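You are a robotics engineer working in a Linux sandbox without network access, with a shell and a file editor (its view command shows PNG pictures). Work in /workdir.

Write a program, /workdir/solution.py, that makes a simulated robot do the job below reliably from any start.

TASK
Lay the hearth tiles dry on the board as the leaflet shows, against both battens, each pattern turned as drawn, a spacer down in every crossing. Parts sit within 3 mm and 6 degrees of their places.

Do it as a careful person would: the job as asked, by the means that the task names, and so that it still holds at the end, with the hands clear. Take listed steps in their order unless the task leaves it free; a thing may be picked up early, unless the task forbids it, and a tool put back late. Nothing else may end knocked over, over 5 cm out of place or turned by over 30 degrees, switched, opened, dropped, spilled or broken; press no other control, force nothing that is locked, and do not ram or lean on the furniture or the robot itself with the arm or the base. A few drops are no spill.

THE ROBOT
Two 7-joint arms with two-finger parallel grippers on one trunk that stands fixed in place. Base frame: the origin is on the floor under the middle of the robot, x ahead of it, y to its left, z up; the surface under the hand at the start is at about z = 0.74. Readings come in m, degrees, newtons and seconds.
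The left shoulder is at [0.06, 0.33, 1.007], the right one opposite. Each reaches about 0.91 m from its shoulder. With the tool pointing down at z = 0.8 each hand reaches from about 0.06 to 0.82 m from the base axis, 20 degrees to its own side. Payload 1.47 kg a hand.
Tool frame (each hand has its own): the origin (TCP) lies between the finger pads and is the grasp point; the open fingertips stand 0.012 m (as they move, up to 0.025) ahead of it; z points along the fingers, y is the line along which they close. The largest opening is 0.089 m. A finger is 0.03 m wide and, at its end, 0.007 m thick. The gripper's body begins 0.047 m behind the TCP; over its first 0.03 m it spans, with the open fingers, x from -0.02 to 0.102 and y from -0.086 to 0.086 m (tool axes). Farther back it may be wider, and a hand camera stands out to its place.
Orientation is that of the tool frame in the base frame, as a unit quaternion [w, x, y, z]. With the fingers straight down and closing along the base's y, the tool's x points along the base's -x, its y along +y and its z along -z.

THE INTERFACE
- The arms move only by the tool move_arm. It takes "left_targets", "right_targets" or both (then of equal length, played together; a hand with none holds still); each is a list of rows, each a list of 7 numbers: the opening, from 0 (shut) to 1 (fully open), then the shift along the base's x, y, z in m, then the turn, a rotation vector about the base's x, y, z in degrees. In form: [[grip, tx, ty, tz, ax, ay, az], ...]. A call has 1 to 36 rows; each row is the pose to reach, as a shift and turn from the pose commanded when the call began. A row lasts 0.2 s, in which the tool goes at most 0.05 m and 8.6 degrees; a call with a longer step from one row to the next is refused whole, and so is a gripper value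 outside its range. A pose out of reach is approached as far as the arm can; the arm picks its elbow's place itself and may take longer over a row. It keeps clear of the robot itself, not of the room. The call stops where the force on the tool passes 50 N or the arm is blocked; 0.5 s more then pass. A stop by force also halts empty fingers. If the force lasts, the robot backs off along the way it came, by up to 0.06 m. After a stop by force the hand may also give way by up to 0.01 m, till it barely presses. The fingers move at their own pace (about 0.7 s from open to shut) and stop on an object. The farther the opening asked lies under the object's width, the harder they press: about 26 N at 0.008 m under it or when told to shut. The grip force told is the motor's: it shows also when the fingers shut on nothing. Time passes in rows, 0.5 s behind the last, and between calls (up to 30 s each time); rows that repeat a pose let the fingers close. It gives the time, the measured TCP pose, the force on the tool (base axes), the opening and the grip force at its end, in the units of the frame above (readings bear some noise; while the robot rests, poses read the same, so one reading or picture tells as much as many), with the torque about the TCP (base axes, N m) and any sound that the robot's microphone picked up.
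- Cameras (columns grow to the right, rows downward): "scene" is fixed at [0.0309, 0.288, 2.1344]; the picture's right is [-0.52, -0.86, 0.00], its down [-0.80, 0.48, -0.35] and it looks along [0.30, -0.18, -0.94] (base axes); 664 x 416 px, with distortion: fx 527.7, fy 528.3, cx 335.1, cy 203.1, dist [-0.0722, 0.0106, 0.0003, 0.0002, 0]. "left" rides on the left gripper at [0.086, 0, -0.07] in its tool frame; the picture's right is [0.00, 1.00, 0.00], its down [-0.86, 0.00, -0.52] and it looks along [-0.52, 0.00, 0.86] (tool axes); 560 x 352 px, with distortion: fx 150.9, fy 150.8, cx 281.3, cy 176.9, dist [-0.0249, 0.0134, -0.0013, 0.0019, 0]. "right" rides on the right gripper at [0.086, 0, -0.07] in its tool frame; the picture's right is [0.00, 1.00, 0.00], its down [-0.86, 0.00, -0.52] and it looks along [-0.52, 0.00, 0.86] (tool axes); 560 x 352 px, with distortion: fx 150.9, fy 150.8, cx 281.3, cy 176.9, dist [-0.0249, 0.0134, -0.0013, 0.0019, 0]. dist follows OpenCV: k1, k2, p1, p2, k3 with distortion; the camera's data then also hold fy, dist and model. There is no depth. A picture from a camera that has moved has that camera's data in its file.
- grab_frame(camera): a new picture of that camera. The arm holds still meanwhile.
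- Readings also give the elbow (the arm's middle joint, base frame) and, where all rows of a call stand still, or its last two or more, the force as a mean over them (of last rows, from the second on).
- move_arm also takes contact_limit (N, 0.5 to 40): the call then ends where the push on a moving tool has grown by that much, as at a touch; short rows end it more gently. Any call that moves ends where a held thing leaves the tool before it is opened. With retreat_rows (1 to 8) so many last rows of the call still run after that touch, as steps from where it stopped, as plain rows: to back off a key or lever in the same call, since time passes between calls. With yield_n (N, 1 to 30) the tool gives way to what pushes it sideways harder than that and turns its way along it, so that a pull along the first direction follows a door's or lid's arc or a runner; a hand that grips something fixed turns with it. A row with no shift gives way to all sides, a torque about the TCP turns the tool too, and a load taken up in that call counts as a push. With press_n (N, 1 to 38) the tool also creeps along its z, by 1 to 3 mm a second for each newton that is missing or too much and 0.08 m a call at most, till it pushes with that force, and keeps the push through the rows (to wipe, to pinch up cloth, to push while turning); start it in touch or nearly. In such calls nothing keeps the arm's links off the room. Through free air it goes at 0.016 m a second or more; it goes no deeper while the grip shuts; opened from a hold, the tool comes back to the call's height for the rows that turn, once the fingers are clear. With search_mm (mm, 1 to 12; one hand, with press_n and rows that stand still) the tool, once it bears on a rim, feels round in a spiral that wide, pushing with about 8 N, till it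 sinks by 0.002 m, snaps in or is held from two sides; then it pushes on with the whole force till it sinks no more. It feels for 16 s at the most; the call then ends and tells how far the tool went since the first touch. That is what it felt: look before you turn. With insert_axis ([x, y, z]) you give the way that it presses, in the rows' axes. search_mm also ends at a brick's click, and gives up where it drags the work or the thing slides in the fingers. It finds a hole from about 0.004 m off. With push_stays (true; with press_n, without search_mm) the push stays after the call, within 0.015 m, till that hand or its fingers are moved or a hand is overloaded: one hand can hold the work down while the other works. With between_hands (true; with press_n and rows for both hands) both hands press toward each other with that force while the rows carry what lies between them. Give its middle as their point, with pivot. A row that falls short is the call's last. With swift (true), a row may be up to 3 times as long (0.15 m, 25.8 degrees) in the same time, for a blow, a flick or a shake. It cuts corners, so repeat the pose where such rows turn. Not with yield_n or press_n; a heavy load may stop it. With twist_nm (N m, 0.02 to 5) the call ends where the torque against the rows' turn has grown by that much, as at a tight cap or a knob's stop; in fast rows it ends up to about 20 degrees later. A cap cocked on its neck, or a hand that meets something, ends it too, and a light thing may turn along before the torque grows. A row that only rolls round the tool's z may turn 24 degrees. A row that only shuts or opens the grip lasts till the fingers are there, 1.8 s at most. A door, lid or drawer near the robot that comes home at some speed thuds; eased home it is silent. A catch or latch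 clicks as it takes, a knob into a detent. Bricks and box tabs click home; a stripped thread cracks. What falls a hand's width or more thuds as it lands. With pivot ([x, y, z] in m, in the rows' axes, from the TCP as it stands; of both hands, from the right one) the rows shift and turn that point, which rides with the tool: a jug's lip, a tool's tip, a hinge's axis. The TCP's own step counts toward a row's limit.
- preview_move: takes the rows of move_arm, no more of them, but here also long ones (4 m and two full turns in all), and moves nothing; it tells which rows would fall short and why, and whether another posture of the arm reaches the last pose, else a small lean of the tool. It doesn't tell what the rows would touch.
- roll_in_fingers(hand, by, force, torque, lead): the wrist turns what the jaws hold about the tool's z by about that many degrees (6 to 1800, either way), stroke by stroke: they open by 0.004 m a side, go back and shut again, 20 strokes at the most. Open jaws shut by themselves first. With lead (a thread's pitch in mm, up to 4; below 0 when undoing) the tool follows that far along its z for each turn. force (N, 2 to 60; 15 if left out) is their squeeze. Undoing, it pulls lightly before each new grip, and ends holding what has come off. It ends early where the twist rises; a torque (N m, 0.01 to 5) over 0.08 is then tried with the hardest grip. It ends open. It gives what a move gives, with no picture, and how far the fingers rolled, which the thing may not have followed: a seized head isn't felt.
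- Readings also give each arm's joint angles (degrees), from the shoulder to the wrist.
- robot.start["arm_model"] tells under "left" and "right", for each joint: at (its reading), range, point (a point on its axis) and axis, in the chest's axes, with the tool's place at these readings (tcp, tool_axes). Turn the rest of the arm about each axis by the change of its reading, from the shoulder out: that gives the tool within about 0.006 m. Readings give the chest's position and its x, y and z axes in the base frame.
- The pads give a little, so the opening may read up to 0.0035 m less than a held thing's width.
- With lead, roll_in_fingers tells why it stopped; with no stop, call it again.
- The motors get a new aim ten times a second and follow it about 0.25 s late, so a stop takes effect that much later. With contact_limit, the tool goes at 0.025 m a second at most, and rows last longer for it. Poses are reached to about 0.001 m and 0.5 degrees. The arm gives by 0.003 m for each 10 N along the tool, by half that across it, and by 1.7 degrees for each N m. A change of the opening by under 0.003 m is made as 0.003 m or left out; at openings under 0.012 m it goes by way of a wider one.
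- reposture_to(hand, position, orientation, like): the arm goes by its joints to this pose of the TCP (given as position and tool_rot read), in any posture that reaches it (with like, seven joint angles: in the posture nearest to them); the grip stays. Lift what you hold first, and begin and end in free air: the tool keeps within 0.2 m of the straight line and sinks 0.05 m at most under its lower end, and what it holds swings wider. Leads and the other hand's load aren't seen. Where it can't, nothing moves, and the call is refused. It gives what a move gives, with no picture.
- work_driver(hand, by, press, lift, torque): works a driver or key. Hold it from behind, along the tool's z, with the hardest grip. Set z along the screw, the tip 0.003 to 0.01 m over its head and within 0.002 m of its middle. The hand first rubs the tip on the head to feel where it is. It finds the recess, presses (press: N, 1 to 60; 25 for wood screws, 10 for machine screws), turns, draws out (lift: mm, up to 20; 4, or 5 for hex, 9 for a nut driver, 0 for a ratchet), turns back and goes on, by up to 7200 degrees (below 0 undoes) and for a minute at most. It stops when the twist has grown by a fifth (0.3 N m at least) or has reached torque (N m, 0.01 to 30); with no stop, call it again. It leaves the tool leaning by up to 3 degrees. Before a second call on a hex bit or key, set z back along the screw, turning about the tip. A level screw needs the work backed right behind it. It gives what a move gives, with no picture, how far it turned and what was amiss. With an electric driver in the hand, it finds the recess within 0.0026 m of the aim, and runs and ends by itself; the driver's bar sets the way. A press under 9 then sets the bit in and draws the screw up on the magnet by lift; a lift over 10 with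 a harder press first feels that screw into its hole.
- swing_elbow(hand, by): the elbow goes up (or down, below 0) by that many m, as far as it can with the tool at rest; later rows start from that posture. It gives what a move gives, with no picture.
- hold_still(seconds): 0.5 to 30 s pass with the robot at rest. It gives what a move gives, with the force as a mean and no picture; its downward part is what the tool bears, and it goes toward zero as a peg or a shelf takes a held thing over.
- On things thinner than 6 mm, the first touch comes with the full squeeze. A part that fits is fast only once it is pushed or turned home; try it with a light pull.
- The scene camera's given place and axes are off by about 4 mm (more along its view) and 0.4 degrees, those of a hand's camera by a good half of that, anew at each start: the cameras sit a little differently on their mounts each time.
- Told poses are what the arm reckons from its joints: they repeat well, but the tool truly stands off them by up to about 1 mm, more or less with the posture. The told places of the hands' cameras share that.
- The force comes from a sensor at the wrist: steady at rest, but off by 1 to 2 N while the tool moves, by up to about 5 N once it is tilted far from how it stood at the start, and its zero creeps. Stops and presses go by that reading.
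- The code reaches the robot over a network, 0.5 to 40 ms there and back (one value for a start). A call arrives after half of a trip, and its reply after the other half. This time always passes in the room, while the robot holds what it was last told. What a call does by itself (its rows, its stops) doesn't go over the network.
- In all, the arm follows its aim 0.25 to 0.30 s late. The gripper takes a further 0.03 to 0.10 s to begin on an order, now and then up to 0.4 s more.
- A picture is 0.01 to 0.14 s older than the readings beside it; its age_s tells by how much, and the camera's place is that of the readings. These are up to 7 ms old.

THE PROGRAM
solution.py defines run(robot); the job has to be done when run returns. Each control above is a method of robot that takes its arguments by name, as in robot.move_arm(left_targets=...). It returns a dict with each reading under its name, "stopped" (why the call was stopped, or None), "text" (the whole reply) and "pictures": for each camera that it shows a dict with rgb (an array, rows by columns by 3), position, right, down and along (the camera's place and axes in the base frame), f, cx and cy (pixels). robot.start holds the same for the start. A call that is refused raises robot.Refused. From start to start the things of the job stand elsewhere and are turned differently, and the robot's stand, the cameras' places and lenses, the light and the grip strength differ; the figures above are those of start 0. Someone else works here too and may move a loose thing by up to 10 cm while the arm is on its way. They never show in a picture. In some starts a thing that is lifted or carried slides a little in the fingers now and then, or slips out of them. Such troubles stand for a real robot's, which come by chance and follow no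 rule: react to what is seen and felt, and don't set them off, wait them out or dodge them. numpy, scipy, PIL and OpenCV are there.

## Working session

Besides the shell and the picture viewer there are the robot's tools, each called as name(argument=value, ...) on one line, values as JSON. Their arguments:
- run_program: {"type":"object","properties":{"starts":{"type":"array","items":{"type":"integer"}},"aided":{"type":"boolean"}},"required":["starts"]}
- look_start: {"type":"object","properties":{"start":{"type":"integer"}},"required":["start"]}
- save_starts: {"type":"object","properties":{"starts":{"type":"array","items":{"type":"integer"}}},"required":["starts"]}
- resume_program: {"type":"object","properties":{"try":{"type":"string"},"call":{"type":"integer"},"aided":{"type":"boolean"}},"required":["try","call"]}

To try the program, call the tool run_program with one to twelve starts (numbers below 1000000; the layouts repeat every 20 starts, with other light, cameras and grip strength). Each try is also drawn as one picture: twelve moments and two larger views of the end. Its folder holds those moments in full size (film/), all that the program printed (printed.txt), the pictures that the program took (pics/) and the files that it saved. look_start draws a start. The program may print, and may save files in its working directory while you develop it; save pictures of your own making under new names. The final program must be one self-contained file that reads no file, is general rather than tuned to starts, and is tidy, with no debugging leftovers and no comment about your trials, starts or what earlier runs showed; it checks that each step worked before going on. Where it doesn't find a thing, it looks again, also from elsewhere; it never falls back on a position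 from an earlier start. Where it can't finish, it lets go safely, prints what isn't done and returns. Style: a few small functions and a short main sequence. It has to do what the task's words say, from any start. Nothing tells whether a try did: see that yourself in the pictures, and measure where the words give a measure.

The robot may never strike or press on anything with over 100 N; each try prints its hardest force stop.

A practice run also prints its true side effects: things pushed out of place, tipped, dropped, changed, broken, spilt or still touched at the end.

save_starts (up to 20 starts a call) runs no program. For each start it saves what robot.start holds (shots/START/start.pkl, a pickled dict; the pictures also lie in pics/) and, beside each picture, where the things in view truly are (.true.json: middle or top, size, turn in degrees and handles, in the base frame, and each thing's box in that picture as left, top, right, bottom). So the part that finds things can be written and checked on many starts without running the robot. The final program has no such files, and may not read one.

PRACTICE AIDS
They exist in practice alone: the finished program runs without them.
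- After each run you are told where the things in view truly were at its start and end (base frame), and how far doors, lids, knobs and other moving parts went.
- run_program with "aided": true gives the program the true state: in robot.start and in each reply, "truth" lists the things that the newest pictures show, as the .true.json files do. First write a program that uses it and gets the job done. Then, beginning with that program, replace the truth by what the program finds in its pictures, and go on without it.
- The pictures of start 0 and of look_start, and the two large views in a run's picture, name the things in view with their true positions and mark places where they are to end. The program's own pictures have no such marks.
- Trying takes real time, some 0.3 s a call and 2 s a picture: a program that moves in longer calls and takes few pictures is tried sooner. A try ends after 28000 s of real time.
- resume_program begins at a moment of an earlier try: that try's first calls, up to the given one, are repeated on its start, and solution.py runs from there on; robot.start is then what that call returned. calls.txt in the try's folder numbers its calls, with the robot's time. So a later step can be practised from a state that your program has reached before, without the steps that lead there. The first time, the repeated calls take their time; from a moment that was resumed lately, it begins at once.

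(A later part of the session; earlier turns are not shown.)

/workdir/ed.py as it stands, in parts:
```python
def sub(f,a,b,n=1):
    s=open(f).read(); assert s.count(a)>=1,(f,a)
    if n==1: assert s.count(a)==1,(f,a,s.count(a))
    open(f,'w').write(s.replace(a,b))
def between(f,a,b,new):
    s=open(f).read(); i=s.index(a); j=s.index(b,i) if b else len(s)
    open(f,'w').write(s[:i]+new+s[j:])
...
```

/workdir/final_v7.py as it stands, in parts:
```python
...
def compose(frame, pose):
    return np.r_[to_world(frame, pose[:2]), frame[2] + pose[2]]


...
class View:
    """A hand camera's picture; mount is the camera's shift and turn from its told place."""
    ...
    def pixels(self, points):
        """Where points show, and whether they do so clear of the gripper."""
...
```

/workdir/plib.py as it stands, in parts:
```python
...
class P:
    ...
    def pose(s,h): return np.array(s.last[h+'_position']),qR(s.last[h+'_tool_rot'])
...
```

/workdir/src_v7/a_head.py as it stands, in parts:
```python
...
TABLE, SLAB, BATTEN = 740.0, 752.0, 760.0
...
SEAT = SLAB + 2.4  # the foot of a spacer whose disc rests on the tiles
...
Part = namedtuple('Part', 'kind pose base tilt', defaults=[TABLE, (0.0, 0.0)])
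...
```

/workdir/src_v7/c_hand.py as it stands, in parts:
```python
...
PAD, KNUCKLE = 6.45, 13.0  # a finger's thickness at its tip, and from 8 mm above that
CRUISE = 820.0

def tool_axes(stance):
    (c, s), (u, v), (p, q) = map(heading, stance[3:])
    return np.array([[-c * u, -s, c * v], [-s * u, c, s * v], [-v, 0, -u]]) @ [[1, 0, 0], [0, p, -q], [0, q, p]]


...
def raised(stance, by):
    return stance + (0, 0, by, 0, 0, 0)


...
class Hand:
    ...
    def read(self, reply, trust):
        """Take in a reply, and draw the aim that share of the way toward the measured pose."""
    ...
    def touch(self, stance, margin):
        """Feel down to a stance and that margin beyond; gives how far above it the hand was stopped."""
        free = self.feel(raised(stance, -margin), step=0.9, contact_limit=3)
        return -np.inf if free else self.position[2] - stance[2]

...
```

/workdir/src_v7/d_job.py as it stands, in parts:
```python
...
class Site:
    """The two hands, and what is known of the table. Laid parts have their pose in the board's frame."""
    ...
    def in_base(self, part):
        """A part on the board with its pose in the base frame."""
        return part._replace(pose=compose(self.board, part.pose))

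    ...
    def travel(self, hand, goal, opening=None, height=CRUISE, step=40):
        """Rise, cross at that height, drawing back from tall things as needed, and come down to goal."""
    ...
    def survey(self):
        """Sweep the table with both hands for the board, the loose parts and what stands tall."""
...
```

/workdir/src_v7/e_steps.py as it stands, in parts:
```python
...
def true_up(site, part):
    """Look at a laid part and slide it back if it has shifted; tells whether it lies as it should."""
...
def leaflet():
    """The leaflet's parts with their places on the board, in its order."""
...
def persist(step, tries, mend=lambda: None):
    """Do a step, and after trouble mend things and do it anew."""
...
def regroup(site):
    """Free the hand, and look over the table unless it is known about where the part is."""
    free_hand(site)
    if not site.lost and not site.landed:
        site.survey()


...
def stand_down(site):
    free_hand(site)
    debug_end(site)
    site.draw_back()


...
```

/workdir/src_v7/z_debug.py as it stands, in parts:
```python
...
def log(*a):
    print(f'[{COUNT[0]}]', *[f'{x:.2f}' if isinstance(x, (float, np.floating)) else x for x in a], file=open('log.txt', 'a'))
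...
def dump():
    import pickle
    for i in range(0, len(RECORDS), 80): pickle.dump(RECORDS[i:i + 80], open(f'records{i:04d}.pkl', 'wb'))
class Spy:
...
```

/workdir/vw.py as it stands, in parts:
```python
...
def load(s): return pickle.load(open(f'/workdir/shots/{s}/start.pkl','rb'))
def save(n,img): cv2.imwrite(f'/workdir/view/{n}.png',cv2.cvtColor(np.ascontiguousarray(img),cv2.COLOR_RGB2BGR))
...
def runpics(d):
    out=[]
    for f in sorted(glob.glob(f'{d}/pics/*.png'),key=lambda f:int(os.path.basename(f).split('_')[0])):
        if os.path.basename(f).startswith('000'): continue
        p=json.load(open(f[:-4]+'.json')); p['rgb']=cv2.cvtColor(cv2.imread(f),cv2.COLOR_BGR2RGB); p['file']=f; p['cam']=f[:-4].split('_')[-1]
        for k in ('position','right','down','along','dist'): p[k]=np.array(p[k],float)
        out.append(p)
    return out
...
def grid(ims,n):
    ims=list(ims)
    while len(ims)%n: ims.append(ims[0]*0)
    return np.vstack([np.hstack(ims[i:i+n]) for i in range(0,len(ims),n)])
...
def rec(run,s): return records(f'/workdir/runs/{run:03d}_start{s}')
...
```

```bash
cd /workdir; grep -n "" runs/050_start90/log.txt | awk -F'[][]' '$2>=560' | cut -d: -f2- | cut -c1-200 | grep -v "CHECK" | head -150
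```

```text
[564]   board right [ 0.   -0.62 -0.  ] 0.79 29
[582]   LAID [-1.69 -0.61] 0.58 1.00 
[596]   LAID [-2.45  0.51] 0.13 1.00 
[610]   LAID [-1.67 -0.72] 0.61 1.00 
[610] strip [ 162.  -171.6    0. ]
[614]   choice left 11.17 [273.06 305.68 768.67  52.47  -0.    -0.  ] 12.15
[639]   LAID [-3.16 -0.63] 0.61 1.00 
[653]   LAID [-2.74 -1.02] 0.44 1.00 
[667]   board right [-0.1  -0.21  0.01] 0.78 48
[667]   LAID [-2.11  0.07] 0.49 1.00 
[681]   LAID [ 1.34 -0.8 ] 0.57 1.00 
[723]   SHORT right [ 2.73 -0.12  1.9 ] [15.7, 6.8, 12.3, 142.4, -3.0, 30.7, 71.0]
[725]   SHORT right [-3.14  0.03 -3.44] [15.7, 5.2, 12.7, 142.7, -2.0, 32.6, 70.2]
[726]   DRAG right strip [-2.43  0.19] [0.51 0.09]
[733]   DRAG right strip [-2.42  0.08] [0.32 0.1 ]
```

```bash
cd /workdir && cat build.sh; cat ed.py; cat > solution.py <<'E'
import numpy as np
def run(robot):
    s=robot.start
    print({k:v for k,v in s.items() if k.startswith('right_') and 'joint' not in k})
    robot.grab_frame(camera='right')
    robot.grab_frame(camera='scene')
E
sed -n '/^def persist/,$p' src/e_steps.py; sed -n '/^def stand_up/,/^def roll_back/p;/^def free_hand/,/^# ---/p' src/e_steps.py
```

```text
cat src/a_head.py src/b_vision.py src/c_hand.py src/d_job.py src/e_steps.py src/z_debug.py $1 > solution.py
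def sub(f,a,b,n=1):
    s=open(f).read(); assert s.count(a)>=1,(f,a)
    if n==1: assert s.count(a)==1,(f,a,s.count(a))
    open(f,'w').write(s.replace(a,b))
def between(f,a,b,new):
    s=open(f).read(); i=s.index(a); j=s.index(b,i) if b else len(s)
    open(f,'w').write(s[:i]+new+s[j:])
A,B,C,D,E='src/a_head.py','src/b_vision.py','src/c_hand.py','src/d_job.py','src/e_steps.py'
def persist(step, tries, mend=lambda: None):
    """Do a step, and after trouble mend things and do it anew."""
    for tries_left in reversed(range(tries)):
        try:
            if tries_left < tries - 1:
                mend()
            return step()
        except Trouble:
            log('TROUBLE', sys.exc_info()[1])
            if not tries_left:
                raise


def regroup(site):
    """Free the hand, and look over the table unless it is known about where the part is."""
    free_hand(site)
    if not site.lost and not site.landed:
        site.survey()


def get_ready(site):
    for hand in site.hands:
        hand.unfold()
    persist(site.survey, 3)
    for hand in site.hands[::-1]:
        persist(lambda: site.gauge_height(hand), 3)
        persist(lambda: site.gauge_camera(hand), 3, site.survey)
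    persist(site.survey, 3)
    site.spots = [part.pose[:2] for part in site.loose]


def lay_all(site):
    for kind, place in list(leaflet())[len(site.laid):]:
        log(kind, place)
        step = set_spacer if kind == 'spacer' else lay_tile
        persist(lambda: step(site, kind, place), 10, lambda: regroup(site))


def check_all(site):
    for part in site.laid:
        if not persist(lambda: true_up(site, part), 3):
            print(f'Not done: the {part.kind} part at {part.pose[:2].round()} on the board is out of true.')


def stand_down(site):
    free_hand(site)
    debug_end(site)
    site.draw_back()


def run(robot):
    site = Site(robot)
    try:
        get_ready(site)
        lay_all(site)
        check_all(site)
    except Trouble as trouble:
        left = [kind for kind, _ in leaflet()][len(site.laid):]
        print(f'Stopped, as {trouble}. Not done: {", ".join(left + ["the last check"])}.')
    try:
        persist(lambda: stand_down(site), 3)
    except Trouble as trouble:
        print(f'The hands are not drawn back, as {trouble}.')
def stand_up(site, part):
    """Take a fallen spacer by its knob, from the side if need be, and stand it on a free spot of the table."""
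    def put_cost(put):
        hull = at_height((put[:3] + HULL @ tool_axes(put).T)[:, :2], TABLE + 15)
        hull[:9, 2] = TABLE + 4
        crowding = 2 * max(0, 10 - site.clearance(hull, part))
        return site.cost(hand, put) + crowding + hull[:, 0].mean() / 100 + np.linalg.norm(put[:2] - take[:2]) / 100

    takes = [(raised(grip_stance(Grip('spacer', quarter, lean, None), part), 1.5), lean)
             for quarter in range(0, 360, 90) for lean in (20, 0, -20, -45, -70, -88)]
    _, hand, take, lean = cheapest((take_cost(site, hand, take, part), hand, take, lean) for hand in site.hands
                                   for take, lean in takes if tool_axes(take)[2, 2] < -0.7)
    put = min((tips_at(spot, TABLE + 15.5, yaw, max(lean, -70), 12)
               for spot in site.spots for yaw in range(0, 360, 20)), key=put_cost)
    log('  STAND UP', hand.name, take, lean, finger_room(site, take, part), put, put_cost(put))
    grasp(site, hand, part, take, raised(take, 30))
    site.travel(hand, raised(put, 20), step=20)
    hand.touch(put, 6)
    log('  stood', hand.position[2] - put[2], hand.opening, hand.joints)
    hand.set_fingers(34)
    site.taken, site.lost, hand.tangled = None, Part('spacer', np.r_[hand.fingertips()[:2], 0]), True


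def roll_back(site, grip):
def free_hand(site):
    """After trouble, return what the hand holds to where it was, or note where it let a part slip."""
    hand = site.hand
    if site.taken is not None:
        if hand.holds:
            site.travel(hand, raised(site.taken, 25), step=20)
            hand.touch(site.taken, 5)
            hand.set_fingers(grip_width(site.lost.kind) + 10)
        site.taken, site.lost = None, Part(site.lost.kind, np.r_[hand.fingertips()[:2], 0])


# ---------------------------------------------------------------- laying
```

resume_program(try="049_start90", call=695)

```text
start 90: the program ran to its end; ended at 1375 s after 2 calls; force stops 0; side effects: hearth spacer3 is still touched; picture: runs/051_start90/film.png
truly, at the start (base frame, m): tile layout board middle [0.463, -0.055, 0.75], turned 5.0 degrees; black and red corner tile middle [0.46, 0.215, 0.745], turned -88.0 degrees; plain red tile middle [0.314, 0.175, 0.745], turned -13.0 degrees; plain red tile middle [0.276, -0.293, 0.745], turned -122.0 degrees; black and red corner tile middle [0.373, -0.257, 0.745], turned 20.0 degrees; beige star tile middle [0.623, -0.33, 0.745], turned 81.0 degrees; blue half rosette tile middle [0.585, 0.157, 0.745], turned -97.0 degrees; blue half rosette tile middle [0.478, -0.228, 0.745], turned 0.0 degrees; beige star tile middle [0.356, 0.266, 0.745], turned -88.0 degrees; black and red corner tile middle [0.48, 0.131, 0.745], turned -15.0 degrees; plain red tile middle [0.607, 0.265, 0.745], turned 108.0 degrees; plain red tile middle [0.455, -0.374, 0.745], turned 3.0 degrees; black and red corner tile middle [0.577, -0.233, 0.745], turned -2.0 degrees; green tile spacer middle [0.396, 0.167, 0.753], turned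 173.0 degrees; green tile spacer middle [0.269, 0.056, 0.753], turned -179.0 degrees; green tile spacer middle [0.277, 0.007, 0.753], turned 94.0 degrees
truly, at the end (base frame, m): tile layout board middle [0.463, -0.055, 0.75], turned 5.0 degrees; black and red corner tile middle [0.542, 0.017, 0.758], turned -85.0 degrees; plain red tile middle [0.433, 0.008, 0.758], turned 4.0 degrees; plain red tile middle [0.44, -0.102, 0.758], turned -86.0 degrees; black and red corner tile middle [0.385, -0.106, 0.758], turned 95.0 degrees; beige star tile middle [0.381, -0.051, 0.758], turned 95.0 degrees; blue half rosette tile middle [0.492, -0.043, 0.758], turned -175.0 degrees; blue half rosette tile middle [0.436, -0.047, 0.758], turned 4.0 degrees; beige star tile middle [0.546, -0.038, 0.758], turned -175.0 degrees; black and red corner tile middle [0.376, 0.004, 0.758], turned 5.0 degrees; plain red tile middle [0.496, -0.098, 0.758], turned 95.0 degrees; plain red tile middle [0.487, 0.012, 0.758], turned 95.0 degrees; black and red corner tile middle [0.55, -0.091, 0.758], turned -175.0 degrees; green tile spacer middle [0.462, -0.017, 0.768], turned -176.0 degrees; green tile spacer middle [0.517, -0.012, 0.768], turned -175.0 degrees; green tile spacer middle [0.406, -0.021, 0.768], turned 95.0 degrees
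{'right_position': [0.5191, -0.0662, 0.8055], 'right_tool_rot': [-0.001, 0.999, 0.042, 0.002], 'right_contact_force': [0.1, 0.9, 0.8], 'right_moment': [-0.15, 0.06, 0.02], 'right_opening': 0.0121, 'right_gripper_force': 25.5, 'right_elbow': [0.1789, -0.205, 1.2501]}
```

resume_program(try="049_start90", call=697)

```text
start 90: the program ran to its end; ended at 1386 s after 2 calls; force stops 0; side effects: hearth spacer3 is still touched; picture: runs/052_start90/film.png
truly, at the start (base frame, m): tile layout board middle [0.463, -0.055, 0.75], turned 5.0 degrees; black and red corner tile middle [0.46, 0.215, 0.745], turned -88.0 degrees; plain red tile middle [0.314, 0.175, 0.745], turned -13.0 degrees; plain red tile middle [0.276, -0.293, 0.745], turned -122.0 degrees; black and red corner tile middle [0.373, -0.257, 0.745], turned 20.0 degrees; beige star tile middle [0.623, -0.33, 0.745], turned 81.0 degrees; blue half rosette tile middle [0.585, 0.157, 0.745], turned -97.0 degrees; blue half rosette tile middle [0.478, -0.228, 0.745], turned 0.0 degrees; beige star tile middle [0.356, 0.266, 0.745], turned -88.0 degrees; black and red corner tile middle [0.48, 0.131, 0.745], turned -15.0 degrees; plain red tile middle [0.607, 0.265, 0.745], turned 108.0 degrees; plain red tile middle [0.455, -0.374, 0.745], turned 3.0 degrees; black and red corner tile middle [0.577, -0.233, 0.745], turned -2.0 degrees; green tile spacer middle [0.396, 0.167, 0.753], turned 173.0 degrees; green tile spacer middle [0.269, 0.056, 0.753], turned -179.0 degrees; green tile spacer middle [0.277, 0.007, 0.753], turned 94.0 degrees
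truly, at the end (base frame, m): tile layout board middle [0.463, -0.055, 0.75], turned 5.0 degrees; black and red corner tile middle [0.542, 0.017, 0.758], turned -85.0 degrees; plain red tile middle [0.433, 0.008, 0.758], turned 4.0 degrees; plain red tile middle [0.44, -0.102, 0.758], turned -86.0 degrees; black and red corner tile middle [0.385, -0.106, 0.758], turned 95.0 degrees; beige star tile middle [0.381, -0.051, 0.758], turned 95.0 degrees; blue half rosette tile middle [0.492, -0.043, 0.758], turned -175.0 degrees; blue half rosette tile middle [0.436, -0.046, 0.758], turned 4.0 degrees; beige star tile middle [0.546, -0.038, 0.758], turned -176.0 degrees; black and red corner tile middle [0.376, 0.004, 0.758], turned 5.0 degrees; plain red tile middle [0.496, -0.098, 0.758], turned 95.0 degrees; plain red tile middle [0.487, 0.012, 0.758], turned 95.0 degrees; black and red corner tile middle [0.55, -0.091, 0.758], turned -175.0 degrees; green tile spacer middle [0.462, -0.017, 0.768], turned -176.0 degrees; green tile spacer middle [0.517, -0.012, 0.768], turned -175.0 degrees; green tile spacer middle [0.262, -0.07, 0.755], turned -105.0 degrees
{'right_position': [0.2604, -0.0691, 0.7825], 'right_tool_rot': [0.0, 0.991, -0.133, -0.001], 'right_contact_force': [-0.3, 0.2, 2.6], 'right_moment': [-0.16, 0.09, 0.01], 'right_opening': 0.0124, 'right_gripper_force': 25.8, 'right_elbow': [0.0849, -0.308, 1.3031]}
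```

```bash
cd /workdir; ls runs | tail -5; head -5 solution.py; ls runs/051_start90/pics runs/052_start90/pics | tail -30; diff -rq src src_v7
```

```text
049_start95
049_start96
050_start90
051_start90
052_start90
import numpy as np
def run(robot):
    s=robot.start
    print({k:v for k,v in s.items() if k.startswith('right_') and 'joint' not in k})
    robot.grab_frame(camera='right')
runs/051_start90/pics:
757_right.json
757_right.png
758_scene.json
758_scene.png

runs/052_start90/pics:
760_right.json
760_right.png
761_scene.json
761_scene.png
```

```bash
cd /workdir && cp final_v7.py solution.py && python - <<'E'
from vw import *
import solution as S
ims=[]
board=S.compose(np.array([463.,-55,5]),np.r_[-S.BOARD_MIDDLE,0])
for d in ('runs/051_start90','runs/052_start90'):
    P=runpics(d)
    r=[p for p in P if p['cam']=='right'][0]; s=[p for p in P if p['cam']=='scene'][0]
    ims+=[cv2.resize(r['rgb'],(840,528),interpolation=cv2.INTER_CUBIC)]
    v=S.View(s,np.zeros(6)); uv=v.pixels(np.array([[420.,-60,763]]))[0][0].astype(int)
    ims+=[cv2.resize(s['rgb'][max(0,uv[1]-66):uv[1]+66,uv[0]-105:uv[0]+105],(840,528),interpolation=cv2.INTER_CUBIC)]
save('x',grid(ims,2))
E
```

```text
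(no output)
```

View /workdir/view/x.png

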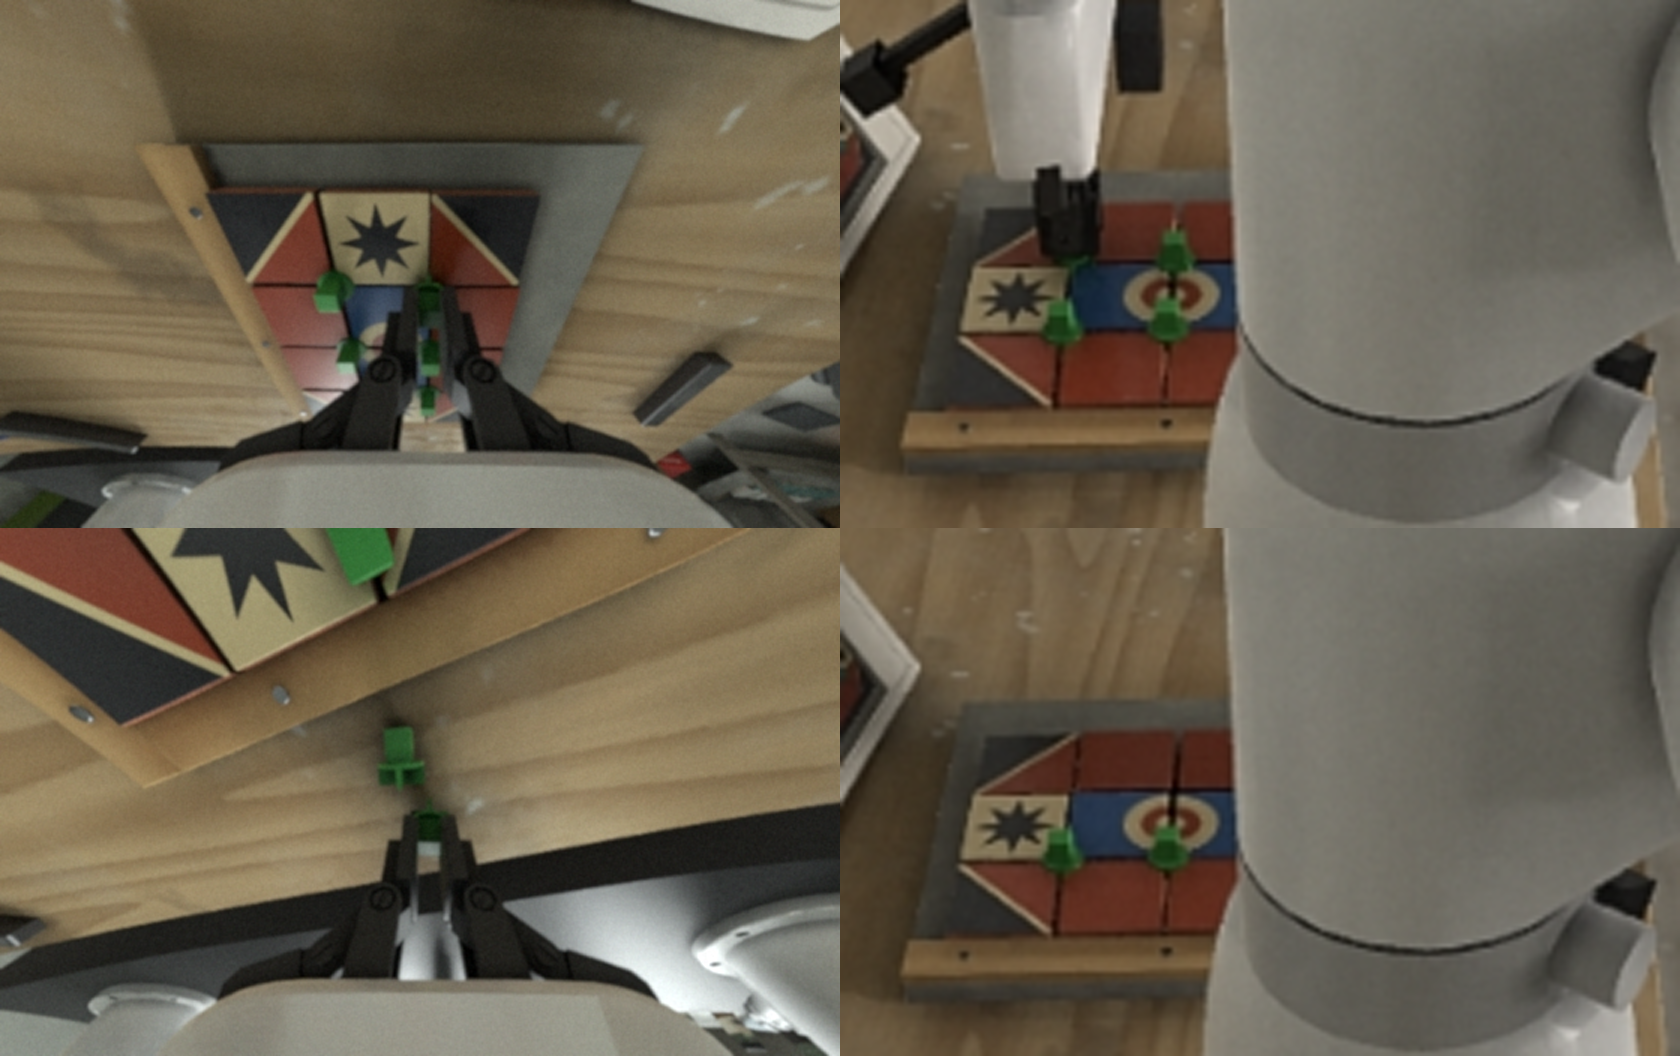

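```bash
cd /workdir && python - <<'E'
from ed import *
sub(C,"CRUISE = 820.0","CRUISE, LADEN = 820.0, 833.0  # the TCP's heights for crossing the board, empty and with a part")
sub(E,"""    site.travel(hand, raised(put, 20), step=20)
    hand.touch(put, 6)
    log('  stood'""","""    site.travel(hand, raised(put, 20), height=LADEN, step=20)
    hand.touch(put, 6)
    log('  stood'""")
sub(E,"site.travel(hand, raised(site.taken, 25), step=20)","site.travel(hand, raised(site.taken, 25), height=LADEN, step=20)")
between(E,"def lay_all(site):","def stand_down(site):",'''def unlaid(site):
    return [(kind, place) for kind, place in leaflet() if not any((part.pose == place).all() for part in site.laid)]


def lay(site, kind, place):
    log(kind, place)
    step = set_spacer if kind == 'spacer' else lay_tile
    persist(lambda: step(site, kind, place), 10, lambda: regroup(site))


def lay_all(site):
    for kind, place in leaflet():
        lay(site, kind, place)


def check_all(site):
    """Look the work over, and set anew any spacer that has left its crossing."""
    for rounds_left in (2, 1, 0):
        faults = [part for part in site.laid if not persist(lambda: true_up(site, part), 3)]
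        strays = [part for part in faults if part.kind == 'spacer']
        if not strays or not rounds_left:
            break
        site.laid = [part for part in site.laid if all(part is not stray for stray in strays)]
        for stray in strays:
            site.lost = site.in_base(stray)
            lay(site, stray.kind, stray.pose)
    for part in faults:
        print(f'Not done: the {part.kind} part at {part.pose[:2].round()} on the board is out of true.')


''')
sub(E,"left = [kind for kind, _ in leaflet()][len(site.laid):]","left = [kind for kind, _ in unlaid(site)]")
E
python - <<'E'
from vw import *
R=rec(50,90); r=R[-1]
open('/workdir/src/x_resume.py','w').write(f'''

def run(robot):
    try:
        site = Site(Spy(robot))
        for hand, (mount, rise) in zip(site.hands, {[(r['hands'][n][0].round(4).tolist(), round(float(r['hands'][n][1]),3)) for n in ('right','left')]}):
            hand.mount, hand.rise = np.array(mount), rise
            hand.read(robot.start, 1)
        site.spots = [np.array(p) for p in {[np.round(p,1).tolist() for p in r['vacant']]}]
        site.laid = [Part(kind, place, SEAT if kind == 'spacer' else SLAB) for kind, place in leaflet()]
        site.survey()
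        try:
            check_all(site)
        except Trouble as trouble:
            print('Stopped', trouble, unlaid(site))
        persist(lambda: stand_down(site), 3)
    finally:
        dump()
''')
E
cat src/x_resume.py; sh build.sh src/x_resume.py; tail -3 runs/049_start90/calls.txt
```

```text
def run(robot):
    try:
        site = Site(Spy(robot))
        for hand, (mount, rise) in zip(site.hands, [([-3.4722, 1.6051, 4.8424, 0.2723, -0.0345, -0.0195], 0.6), ([2.3023, 0.1061, -4.8277, 0.4575, 0.3158, 0.0081], 1.1)]):
            hand.mount, hand.rise = np.array(mount), rise
            hand.read(robot.start, 1)
        site.spots = [np.array(p) for p in [[462.0, 214.0], [484.0, 130.0], [578.0, -234.0], [374.0, -258.0], [456.0, -374.0], [278.0, -292.0], [318.0, 174.0], [608.0, 266.0], [622.0, -330.0], [358.0, 266.0], [478.0, -228.0], [588.0, 158.0], [262.0, -70.0], [272.0, 56.0], [398.0, 168.0], [278.0, -136.0], [278.0, 8.0], [282.0, -180.0], [400.0, -318.0], [274.0, 306.0]]]
        site.laid = [Part(kind, place, SEAT if kind == 'spacer' else SLAB) for kind, place in leaflet()]
        site.survey()
        try:
            check_all(site)
        except Trouble as trouble:
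            print('Stopped', trouble, unlaid(site))
        persist(lambda: stand_down(site), 3)
    finally:
        dump()
958 1856.7 s move_arm
959 1857.4 s move_arm
960 1858.3 s reposture_to
```

resume_program(try="049_start90", call=960)

```text
start 90: the program crashed; ended at 2357 s after 249 calls; force stops 0; side effects: none; picture: runs/053_start90/film.png
truly, at the start (base frame, m): tile layout board middle [0.463, -0.055, 0.75], turned 5.0 degrees; black and red corner tile middle [0.46, 0.215, 0.745], turned -88.0 degrees; plain red tile middle [0.314, 0.175, 0.745], turned -13.0 degrees; plain red tile middle [0.276, -0.293, 0.745], turned -122.0 degrees; black and red corner tile middle [0.373, -0.257, 0.745], turned 20.0 degrees; beige star tile middle [0.623, -0.33, 0.745], turned 81.0 degrees; blue half rosette tile middle [0.585, 0.157, 0.745], turned -97.0 degrees; blue half rosette tile middle [0.478, -0.228, 0.745], turned 0.0 degrees; beige star tile middle [0.356, 0.266, 0.745], turned -88.0 degrees; black and red corner tile middle [0.48, 0.131, 0.745], turned -15.0 degrees; plain red tile middle [0.607, 0.265, 0.745], turned 108.0 degrees; plain red tile middle [0.455, -0.374, 0.745], turned 3.0 degrees; black and red corner tile middle [0.577, -0.233, 0.745], turned -2.0 degrees; green tile spacer middle [0.396, 0.167, 0.753], turned 173.0 degrees; green tile spacer middle [0.269, 0.056, 0.753], turned -179.0 degrees; green tile spacer middle [0.277, 0.007, 0.753], turned 94.0 degrees
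truly, at the end (base frame, m): tile layout board middle [0.463, -0.055, 0.75], turned 5.0 degrees; black and red corner tile middle [0.542, 0.017, 0.758], turned -85.0 degrees; plain red tile middle [0.433, 0.008, 0.758], turned 4.0 degrees; plain red tile middle [0.44, -0.102, 0.758], turned -86.0 degrees; black and red corner tile middle [0.385, -0.106, 0.758], turned 95.0 degrees; beige star tile middle [0.382, -0.05, 0.758], turned 94.0 degrees; blue half rosette tile middle [0.491, -0.042, 0.758], turned -175.0 degrees; blue half rosette tile middle [0.436, -0.046, 0.758], turned 4.0 degrees; beige star tile middle [0.546, -0.038, 0.758], turned -176.0 degrees; black and red corner tile middle [0.376, 0.004, 0.758], turned 5.0 degrees; plain red tile middle [0.496, -0.097, 0.758], turned 95.0 degrees; plain red tile middle [0.487, 0.012, 0.758], turned 95.0 degrees; black and red corner tile middle [0.551, -0.092, 0.758], turned -175.0 degrees; green tile spacer middle [0.462, -0.017, 0.768], turned -176.0 degrees; green tile spacer middle [0.517, -0.012, 0.768], turned -176.0 degrees; green tile spacer middle [0.407, -0.021, 0.768], turned 94.0 degrees
Stopped the spacer part is not to be seen where it was [('spacer', array([  53.6, -108.8,    0. ])), ('spacer', array([ 108.8, -108.8,    0. ]))]
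Traceback (most recent call last):
  File "solution.py", line 1676, in run
    persist(lambda: stand_down(site), 3)
    ~~~~~~~^^^^^^^^^^^^^^^^^^^^^^^^^^^^^
  File "solution.py", line 1516, in persist
    return step()
  File "solution.py", line 1676, in <lambda>
    persist(lambda: stand_down(site), 3)
                    ~~~~~~~~~~^^^^^^
  File "solution.py", line 1573, in stand_down
    debug_end(site)
    ~~~~~~~~~^^^^^^
  File "solution.py", line 1614, in debug_end
    record(site, site.look(site.hand, to_world(site.board, BOARD_MIDDLE + (0, y)), site.board[2] + 90, 930), 'end', None, None, None)
                 ~~~~~~~~~^^^^^^^^^^^^^^^^^^^^^^^^^^^^^^^^^^^^^^^^^^^^^^^^^^^^^^^^^^^^^^^^^^^^^^^^^^^^^^^^^
  File "solution.py", line 848, in look
    self.draw_back()
    ~~~~~~~~~~~~~~^^
  File "solution.py", line 843, in draw_back
    raise Trouble(f'the {hand.name} hand does not get clear')
<run_path>.Trouble: the right hand does not get clear
```

```bash
cd /workdir; cut -c1-220 runs/053_start90/log.txt | grep -v "  board " | head -150
```

```text
[14]   find_board [0.3, 0.58, 0.76, 0.76]
[14] survey [348.48  29.03   4.61] {'corner': 0, 'red': 0, 'star': 0, 'blue': 0, 'strip': 0, 'spacer': 0} [(array([-46., 454.]), array([188., 316.]))]
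[16]   CHECK corner [ 0.12 -1.01] 0.00 0.32 
[18]   CHECK red [ 0.17 -0.42] 0.00 0.56 
[20]   CHECK red [0.22 0.18] 1.20 0.57 
[22]   CHECK corner [-0.43 -0.37] 0.00 0.33 
[24]   CHECK star [ 0.07 -1.61] 0.00 0.27 
[26]   CHECK blue [ 0.17 -0.42] 0.00 0.32 
[28]   CHECK blue [ 0.17 -0.42] 0.00 0.33 
[30]   CHECK star [-0.43 -0.37] 0.00 0.21 
[32]   CHECK spacer [ 1.36 -0.51] 3.60 0.40 
[34]   CHECK spacer [0.81 0.13] 2.40 0.41 
[36]   CHECK spacer [0.81 0.13] 2.40 0.43 
[38]   CHECK corner [ 0.12 -1.01] 0.00 0.35 
[40]   CHECK red [ 0.72 -1.06] 0.00 0.43 
[42]   CHECK red [ 0.07 -1.61] 0.00 0.46 
[44]   CHECK corner [-0.43 -0.37] 0.00 0.28 
[46]   CHECK spacer [ 9.83 -7.24] 3.60 0.74 
[48]   CHECK spacer [-5.87 -7.74] 4.80 0.77 
[50]   CHECK spacer [ 1.36 -0.52] 2.40 0.42 
[54]   CHECK strip [-2.01 -0.74] 0.93 1.00 
[59]   DRAG right strip [-1.61 -0.12] [0.46 0.1 ]
[61]   CHECK strip [-1.76 -1.05] 1.21 1.00 
[63]   CHECK strip [ 0.38 -1.03] 0.45 1.00 
[63] spacer [  53.6 -108.8    0. ]
[69]   lies [(0.05, [373.0, -79.0, 773.0], 277, 105)] []
[69]   choice right 63.12 [ 346.    -81.73  766.03  -83.32    0.56 -105.35] -14.32
[69]   STAND UP right [351.36 -80.83 795.44   6.86  17.34   0.58] -88 12.79 [238.04 -70.   775.5  180.   -70.     0.  ] 17.13
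[74]   SHORT right [26.76 -3.1  37.2 ] [11.3, -32.1, 60.4, 168.2, 175.1, 15.4, -139.3]
[75] TROUBLE the right hand fell short
[79]   UNFOLD right [-9.4, -38.7, -7.5, 146.2, -4.8, 72.5, -133.8]
[86]   lies [(0.07, [373.0, -78.0, 773.0], 361, 104)] []
[86]   choice right 63.04 [346.   -81.32 766.44  98.84   5.71 104.45] -17.91
[86]   STAND UP right [352.21 -83.16 795.63   7.16  16.37  -5.96] -88 11.59 [238.04 -70.   775.5  180.   -70.     0.  ] 17.14
[91]   SHORT right [27.36 -3.   37.8 ] [11.3, -31.6, 59.9, 167.4, 175.0, 14.0, -140.6]
[92] TROUBLE the right hand fell short
[96]   UNFOLD right [-15.7, -38.6, -2.3, 146.4, -1.6, 72.2, -137.2]
[103]   lies [(0.07, [373.0, -78.0, 773.0], 276, 106)] []
[103]   choice right 63.44 [ 346.76  -81.54  765.6   -81.56   -1.68 -106.31] -15.32
[103]   STAND UP right [351.77 -81.62 795.09   7.89  18.3   -1.77] -88 10.96 [238.04 -70.   775.5  180.   -70.     0.  ] 17.14
[108]   SHORT right [26.96 -3.4  37.8 ] [11.8, -31.7, 59.5, 167.9, 175.2, 14.8, -140.7]
[109] TROUBLE the right hand fell short
[113]   UNFOLD right [-9.3, -38.8, -7.2, 146.3, -5.0, 72.3, -133.2]
[120]   lies [(0.08, [373.0, -77.0, 773.0], 275, 107)] []
[120]   choice right 63.51 [ 346.88  -80.9   765.34  -80.87   -2.89 -106.55] -16.69
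[120]   STAND UP right [351.88 -81.53 794.83   8.16  18.53  -3.05] -88 10.57 [238.04 -70.   775.5  180.   -70.     0.  ] 17.14
[125]   SHORT right [26.96 -2.9  37.1 ] [10.8, -31.8, 60.9, 167.6, 174.9, 14.6, -139.5]
[126] TROUBLE the right hand fell short
[130]   UNFOLD right [-7.9, -39.1, -9.0, 146.3, -5.5, 72.3, -133.4]
[137]   lies [(0.07, [373.0, -77.0, 773.0], 272, 106)] []
[137]   choice right 63.39 [ 346.74  -80.46  765.38  -80.85   -5.12 -106.4 ] -18.38
[137]   STAND UP right [351.98 -82.15 794.78   7.45  18.32  -5.4 ] -88 10.68 [238.04 -70.   775.5  180.   -70.     0.  ] 17.14
[142]   SHORT right [27.56 -3.5  37.8 ] [11.2, -31.5, 60.0, 167.4, 175.4, 14.0, -140.9]
[143] TROUBLE the right hand fell short
[147]   UNFOLD right [-10.7, -38.6, -6.2, 146.3, -4.0, 72.3, -134.7]
[154]   lies [(0.07, [373.0, -77.0, 773.0], 275, 107)] []
[154]   choice right 63.60 [ 346.14  -80.49  765.2   -80.43   -3.55 -106.85] -17.23
[154]   STAND UP right [351.05 -81.42 794.7    8.36  18.82  -3.75] -88 11.14 [238.04 -70.   775.5  180.   -70.     0.  ] 17.13
[159]   SHORT right [26.46 -3.6  36.8 ] [10.8, -32.1, 61.2, 167.7, 175.6, 14.4, -139.9]
[160] TROUBLE the right hand fell short
[164]   UNFOLD right [-9.8, -38.7, -7.5, 146.2, -4.4, 72.5, -134.4]
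[171]   lies [(0.08, [372.0, -76.0, 773.0], 277, 108)] []
[171]   choice right 63.86 [ 345.81  -80.1   764.64  -80.9    -1.18 -108.26] -16.35
[171]   STAND UP right [349.85 -80.04 794.29   8.66  20.25  -1.26] -88 11.57 [238.04 -70.   775.5  180.   -70.     0.  ] 17.12
[176]   SHORT right [25.96 -3.   37.3 ] [11.1, -32.3, 61.2, 167.8, 175.4, 14.5, -138.9]
[177] TROUBLE the right hand fell short
[181]   UNFOLD right [-5.2, -39.4, -11.0, 146.4, -7.0, 72.5, -131.7]
[188]   lies [(0.07, [372.0, -75.0, 773.0], 278, 107)] []
[188]   choice right 63.95 [ 345.97  -80.14  764.85  -78.73   -2.75 -107.27] -17.21
[188]   STAND UP right [350.63 -80.59 794.4   10.31  19.24  -2.91] -88 10.77 [238.04 -70.   775.5  180.   -70.     0.  ] 17.12
[193]   SHORT right [25.96 -2.4  37.9 ] [11.1, -32.0, 61.0, 167.4, 175.0, 14.0, -139.3]
[194] TROUBLE the right hand fell short
[198]   UNFOLD right [-7.7, -38.6, -8.9, 146.0, -5.6, 72.5, -133.1]
[205]   lies [(0.08, [372.0, -75.0, 773.0], 278, 108)] []
[205]   choice right 64.10 [ 346.01  -80.03  764.66  -78.15   -2.79 -107.65] -17.33
[205]   STAND UP right [350.5  -80.48 794.24  10.86  19.62  -2.96] -88 10.54 [238.04 -70.   775.5  180.   -70.     0.  ] 17.12
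[210]   SHORT right [26.06 -2.8  37.7 ] [11.0, -32.3, 61.2, 167.6, 175.9, 14.2, -140.0]
[211] TROUBLE the right hand fell short
[215]   UNFOLD right [-9.1, -38.6, -7.8, 146.2, -4.8, 72.3, -133.6]
[222]   lies [(0.07, [371.0, -75.0, 773.0], 278, 108)] []
[222]   choice right 64.32 [ 345.42  -80.02  764.77  -76.85   -3.75 -107.91] -17.40
[222]   STAND UP right [349.9  -80.86 794.34  11.8   19.87  -3.99] -88 10.73 [238.04 -70.   775.5  180.   -70.     0.  ] 17.12
[228]   stood 2.10 12.10 [156.9, 34.2, -56.0, 157.4, -66.4, 44.4, 167.0]
[230]   SHORT right [ -81.8  311.3 -151. ] [138.2, -40.3, -60.0, 179.9, -106.5, 88.3, 147.8]
[232]   SHORT right [ -81.4  311.1 -150.8] [138.3, -40.1, -60.0, 179.9, -106.4, 88.4, 148.0]
[234]   SHORT right [ -81.4  311.1 -150.8] [138.3, -40.1, -60.0, 179.9, -106.4, 88.4, 148.0]
[236]   SHORT right [ -81.4  311.1 -150.8] [138.3, -40.1, -60.0, 179.9, -106.4, 88.4, 148.0]
[238]   SHORT right [ -81.4  311.1 -150.8] [138.3, -40.1, -60.0, 179.9, -106.4, 88.4, 148.0]
[240]   SHORT right [ -81.4  311.1 -150.8] [138.3, -40.1, -60.0, 179.9, -106.4, 88.4, 148.0]
[242]   SHORT right [ -81.4  311.1 -150.8] [138.3, -40.1, -60.0, 179.9, -106.4, 88.4, 148.0]
[243] TROUBLE the spacer part is not to be seen where it was
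[244]   SHORT right [ -81.4  311.1 -150.8] [138.3, -40.1, -60.0, 179.9, -106.4, 88.4, 148.0]
[245] TROUBLE the right hand does not get clear
[246]   SHORT right [ -81.4  311.1 -150.8] [138.3, -40.1, -60.0, 179.9, -106.4, 88.4, 148.0]
[247] TROUBLE the right hand does not get clear
[248]   SHORT right [ -81.4  311.1 -150.8] [138.3, -40.1, -60.0, 179.9, -106.4, 88.4, 148.0]
[249] TROUBLE the right hand does not get clear
```

```bash
cd /workdir && cp final_v7.py solution.py; python - <<'E'
import re,glob,numpy as np, solution as S
np.set_printoptions(precision=0,suppress=True,linewidth=200)
for f in sorted(glob.glob('runs/*/log.txt')):
    if f.startswith('runs/053'): continue
    L=open(f).read().split('\n')
    for i,l in enumerate(L):
        if 'STAND UP' in l:
            m=re.findall(r'\[([-\d\.\se+]+)\]',l)[1:]
            try: take,put=[np.array(x.split(),float) for x in m[:2]]
            except Exception as e: print(f,l); continue
            if len(put)<6: put=np.r_[put,0]
            side=1 if 'left' in l else -1
            hub=put[:3]-247*S.tool_axes(put)[:,2]; rel=hub-(60,330*side,1007)
            nxt=[x for x in L[i+1:i+8] if 'stood' in x or 'SHORT' in x or 'TROUBLE' in x][:2]
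            print(f[5:16],side,put,'hub',hub,'far',round(np.linalg.norm(rel)),'|',' ; '.join(x[:95] for x in nxt))
E
python - <<'E'
import pickle
s=pickle.load(open('/workdir/shots/0/start.pkl','rb'))
for j in s['arm_model']['right']['joints'] if 'joints' in s['arm_model']['right'] else [s['arm_model']['right']]: print(j)
E
sed -n '/    def travel/,/    def look(/p' src/d_job.py; sed -n '/    def strain/,/    def path/p;/    def move/,/    def touch/p' src/c_hand.py
```

```text
028_start8/ 1 [420.  81. 776. 180. -70.   0.] hub [188.  81. 860.] far 316 | [61]   SHORT left [-1.08  2.17  2.42] [24.9, 79.6, -48.7, 22.9, 39.7, 106.3, -13.6] ; [62] TROUBLE the fingers met something beside the spacer part
028_start8/ 1 [420.  81. 776. 180. -70.   0.] hub [188.  81. 860.] far 316 | [75]   stood 3.40 12.10 [130.9, 77.9, -48.5, 153.3, 47.2, -25.6, 65.2] ; [80]   SHORT left [ 0.06 11.3  -0.1 ] [90.1, 85.1, -95.0, 94.3, -95.1, -94.6, 175.4]
028_start8/ -1 [357.  30. 776. 200. -70.   0.] hub [139. -49. 860.] far 327 | [176]   stood 3.60 12.10 [82.8, 23.7, -13.1, 146.3, -126.1, 59.3, 174.3] ; [194] TROUBLE dropped
028_start8/ -1 [352.  30. 776. 200. -70.   0.] hub [134. -49. 860.] far 325 | [286]   stood 5.40 12.10 [117.6, 61.0, -33.1, 145.6, 56.3, -51.3, 35.3] ; [306] TROUBLE dropped
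028_start8/ 1 [412.  79. 776. 180. -70.   0.] hub [179.  79. 860.] far 314 | [324]   stood 2.50 12.50 [12.6, 29.1, 43.4, 152.2, -124.8, 82.4, 163.1] ; [341] TROUBLE dropped
{'at': [62.15, -23.39, -23.17, 118.9, -9.11, 82.88, -138.14], 'range': [[-175.0, 175.0], [-116.0, 118.0], [-175.0, 175.0], [-3.0, 181.0], [-175.0, 175.0], [-95.0, 178.0], [-175.0, 175.0]], 'point': [[0.06, -0.33, 0.0], [0.06, -0.33, 0.0], [0.0057, -0.4328, 0.2689], [0.0446, -0.4033, 0.2881], [0.313, -0.1794, 0.3215], [0.313, -0.1794, 0.3215], [0.3697, -0.1287, 0.2245]], 'axis': [[0.0, 0.0, 1.0], [-0.8842, 0.4671, 0.0], [-0.1854, -0.351, 0.9179], [-0.6442, 0.7488, 0.1562], [0.7393, 0.6619, -0.1241], [-0.6671, 0.7449, -0.0009], [0.0006, -0.0007, -1.0]], 'slides': [False, False, False, False, False, False, False], 'tcp': [0.3698, -0.1288, 0.0747], 'tool_axes': [[-1.0, 0.0002, -0.0006], [0.0002, 1.0, -0.0007], [0.0006, -0.0007, -1.0]]}
    def travel(self, hand, goal, opening=None, height=CRUISE, step=40):
        """Rise, cross at that height, drawing back from tall things as needed, and come down to goal."""
        if hand is not self.hand:
            self.draw_back()
            self.hand = hand
        start = hand.stance
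        ends = [raised(end, max(0, height - end[2])) for end in (start, goal)]

        def route(back):
            lane = max(start[0], goal[0]) - back
            way = [ends[0], *(np.r_[min(end[0], lane), end[1:]] for end in ends), ends[1], goal]
            return [b for a, b in zip([start] + way, way) if abs(b - a).max() > 0.01] or [goal]

        def worst(back):
            return max(self.cost(hand, row) for row in hand.path(route(back), 40)) + back / 60

        way = route(min(range(0, 200, 40), key=worst))
        try:
            if start[2] < height - 1 and opening not in (None, hand.asked):
                hand.move(way.pop(0))
            hand.move(*way or [goal], opening=opening, step=step)
        except Blocked:
            self.failed.append((hand.name, goal))
            raise

    def draw_back(self):
        """Take the hand at work to its own side, and unfold its arm there."""
        hand = self.hand
        with suppress(Trouble):
            self.travel(hand, hand.home)
        if hand.position[2] > 900:
            if hand.wound_up: log('  UNFOLD', hand.name, hand.joints)
            hand.unfold()
            if hand.wound_up: log('  STILL WOUND', hand.name, hand.joints)
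        if np.linalg.norm(hand.position - hand.home[:3]) > 60:
            raise Trouble(f'the {hand.name} hand does not get clear')

    def look(self, hand, point, yaw, height=890, lead=0, opening=None, aside=0):
    def strain(self, stance):
        """A cost that grows toward the limits of the arm."""
        hub = stance[:3] - 247 * tool_axes(stance)[:, 2] - self.shoulder
        far, near = np.linalg.norm(hub), np.linalg.norm(hub[:2])
        return (np.interp(far, (650, 705, 720), (0, 3, 100)) + np.interp(near, (130, 160, 260), (100, 4, 0))
                + np.interp(abs(self.wrist(stance) - 180), (150, 163, 170), (0, 1, 100))
                + np.hypot(*stance[4:]) / 5 + max(0, -self.side * stance[1] - 30) / 40)

    def path(self, stances, step):
    def move(self, *stances, **options):
        """Move through these stances; if something is in the way, go back a little the way it came."""
        way, held = np.array([self.stance] + self.path(stances, 15)), self.holds
        if self.feel(*stances, **options):
            return
        if held and not self.holds:
            raise Trouble(f'a part slipped from the {self.name} hand')
        if not self.stopped:
            raise Trouble(f'the {self.name} hand fell short')
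        off = way - self.stance
        reached = (np.linalg.norm(off[:, :3], axis=1) + abs(wrap(off[:, 3]))).argmin()
        self.feel(*way[max(0, reached - 5):max(1, reached)][::-1], step=15)
        raise Blocked(f'the {self.name} hand met something')

    def touch(self, stance, margin):
```

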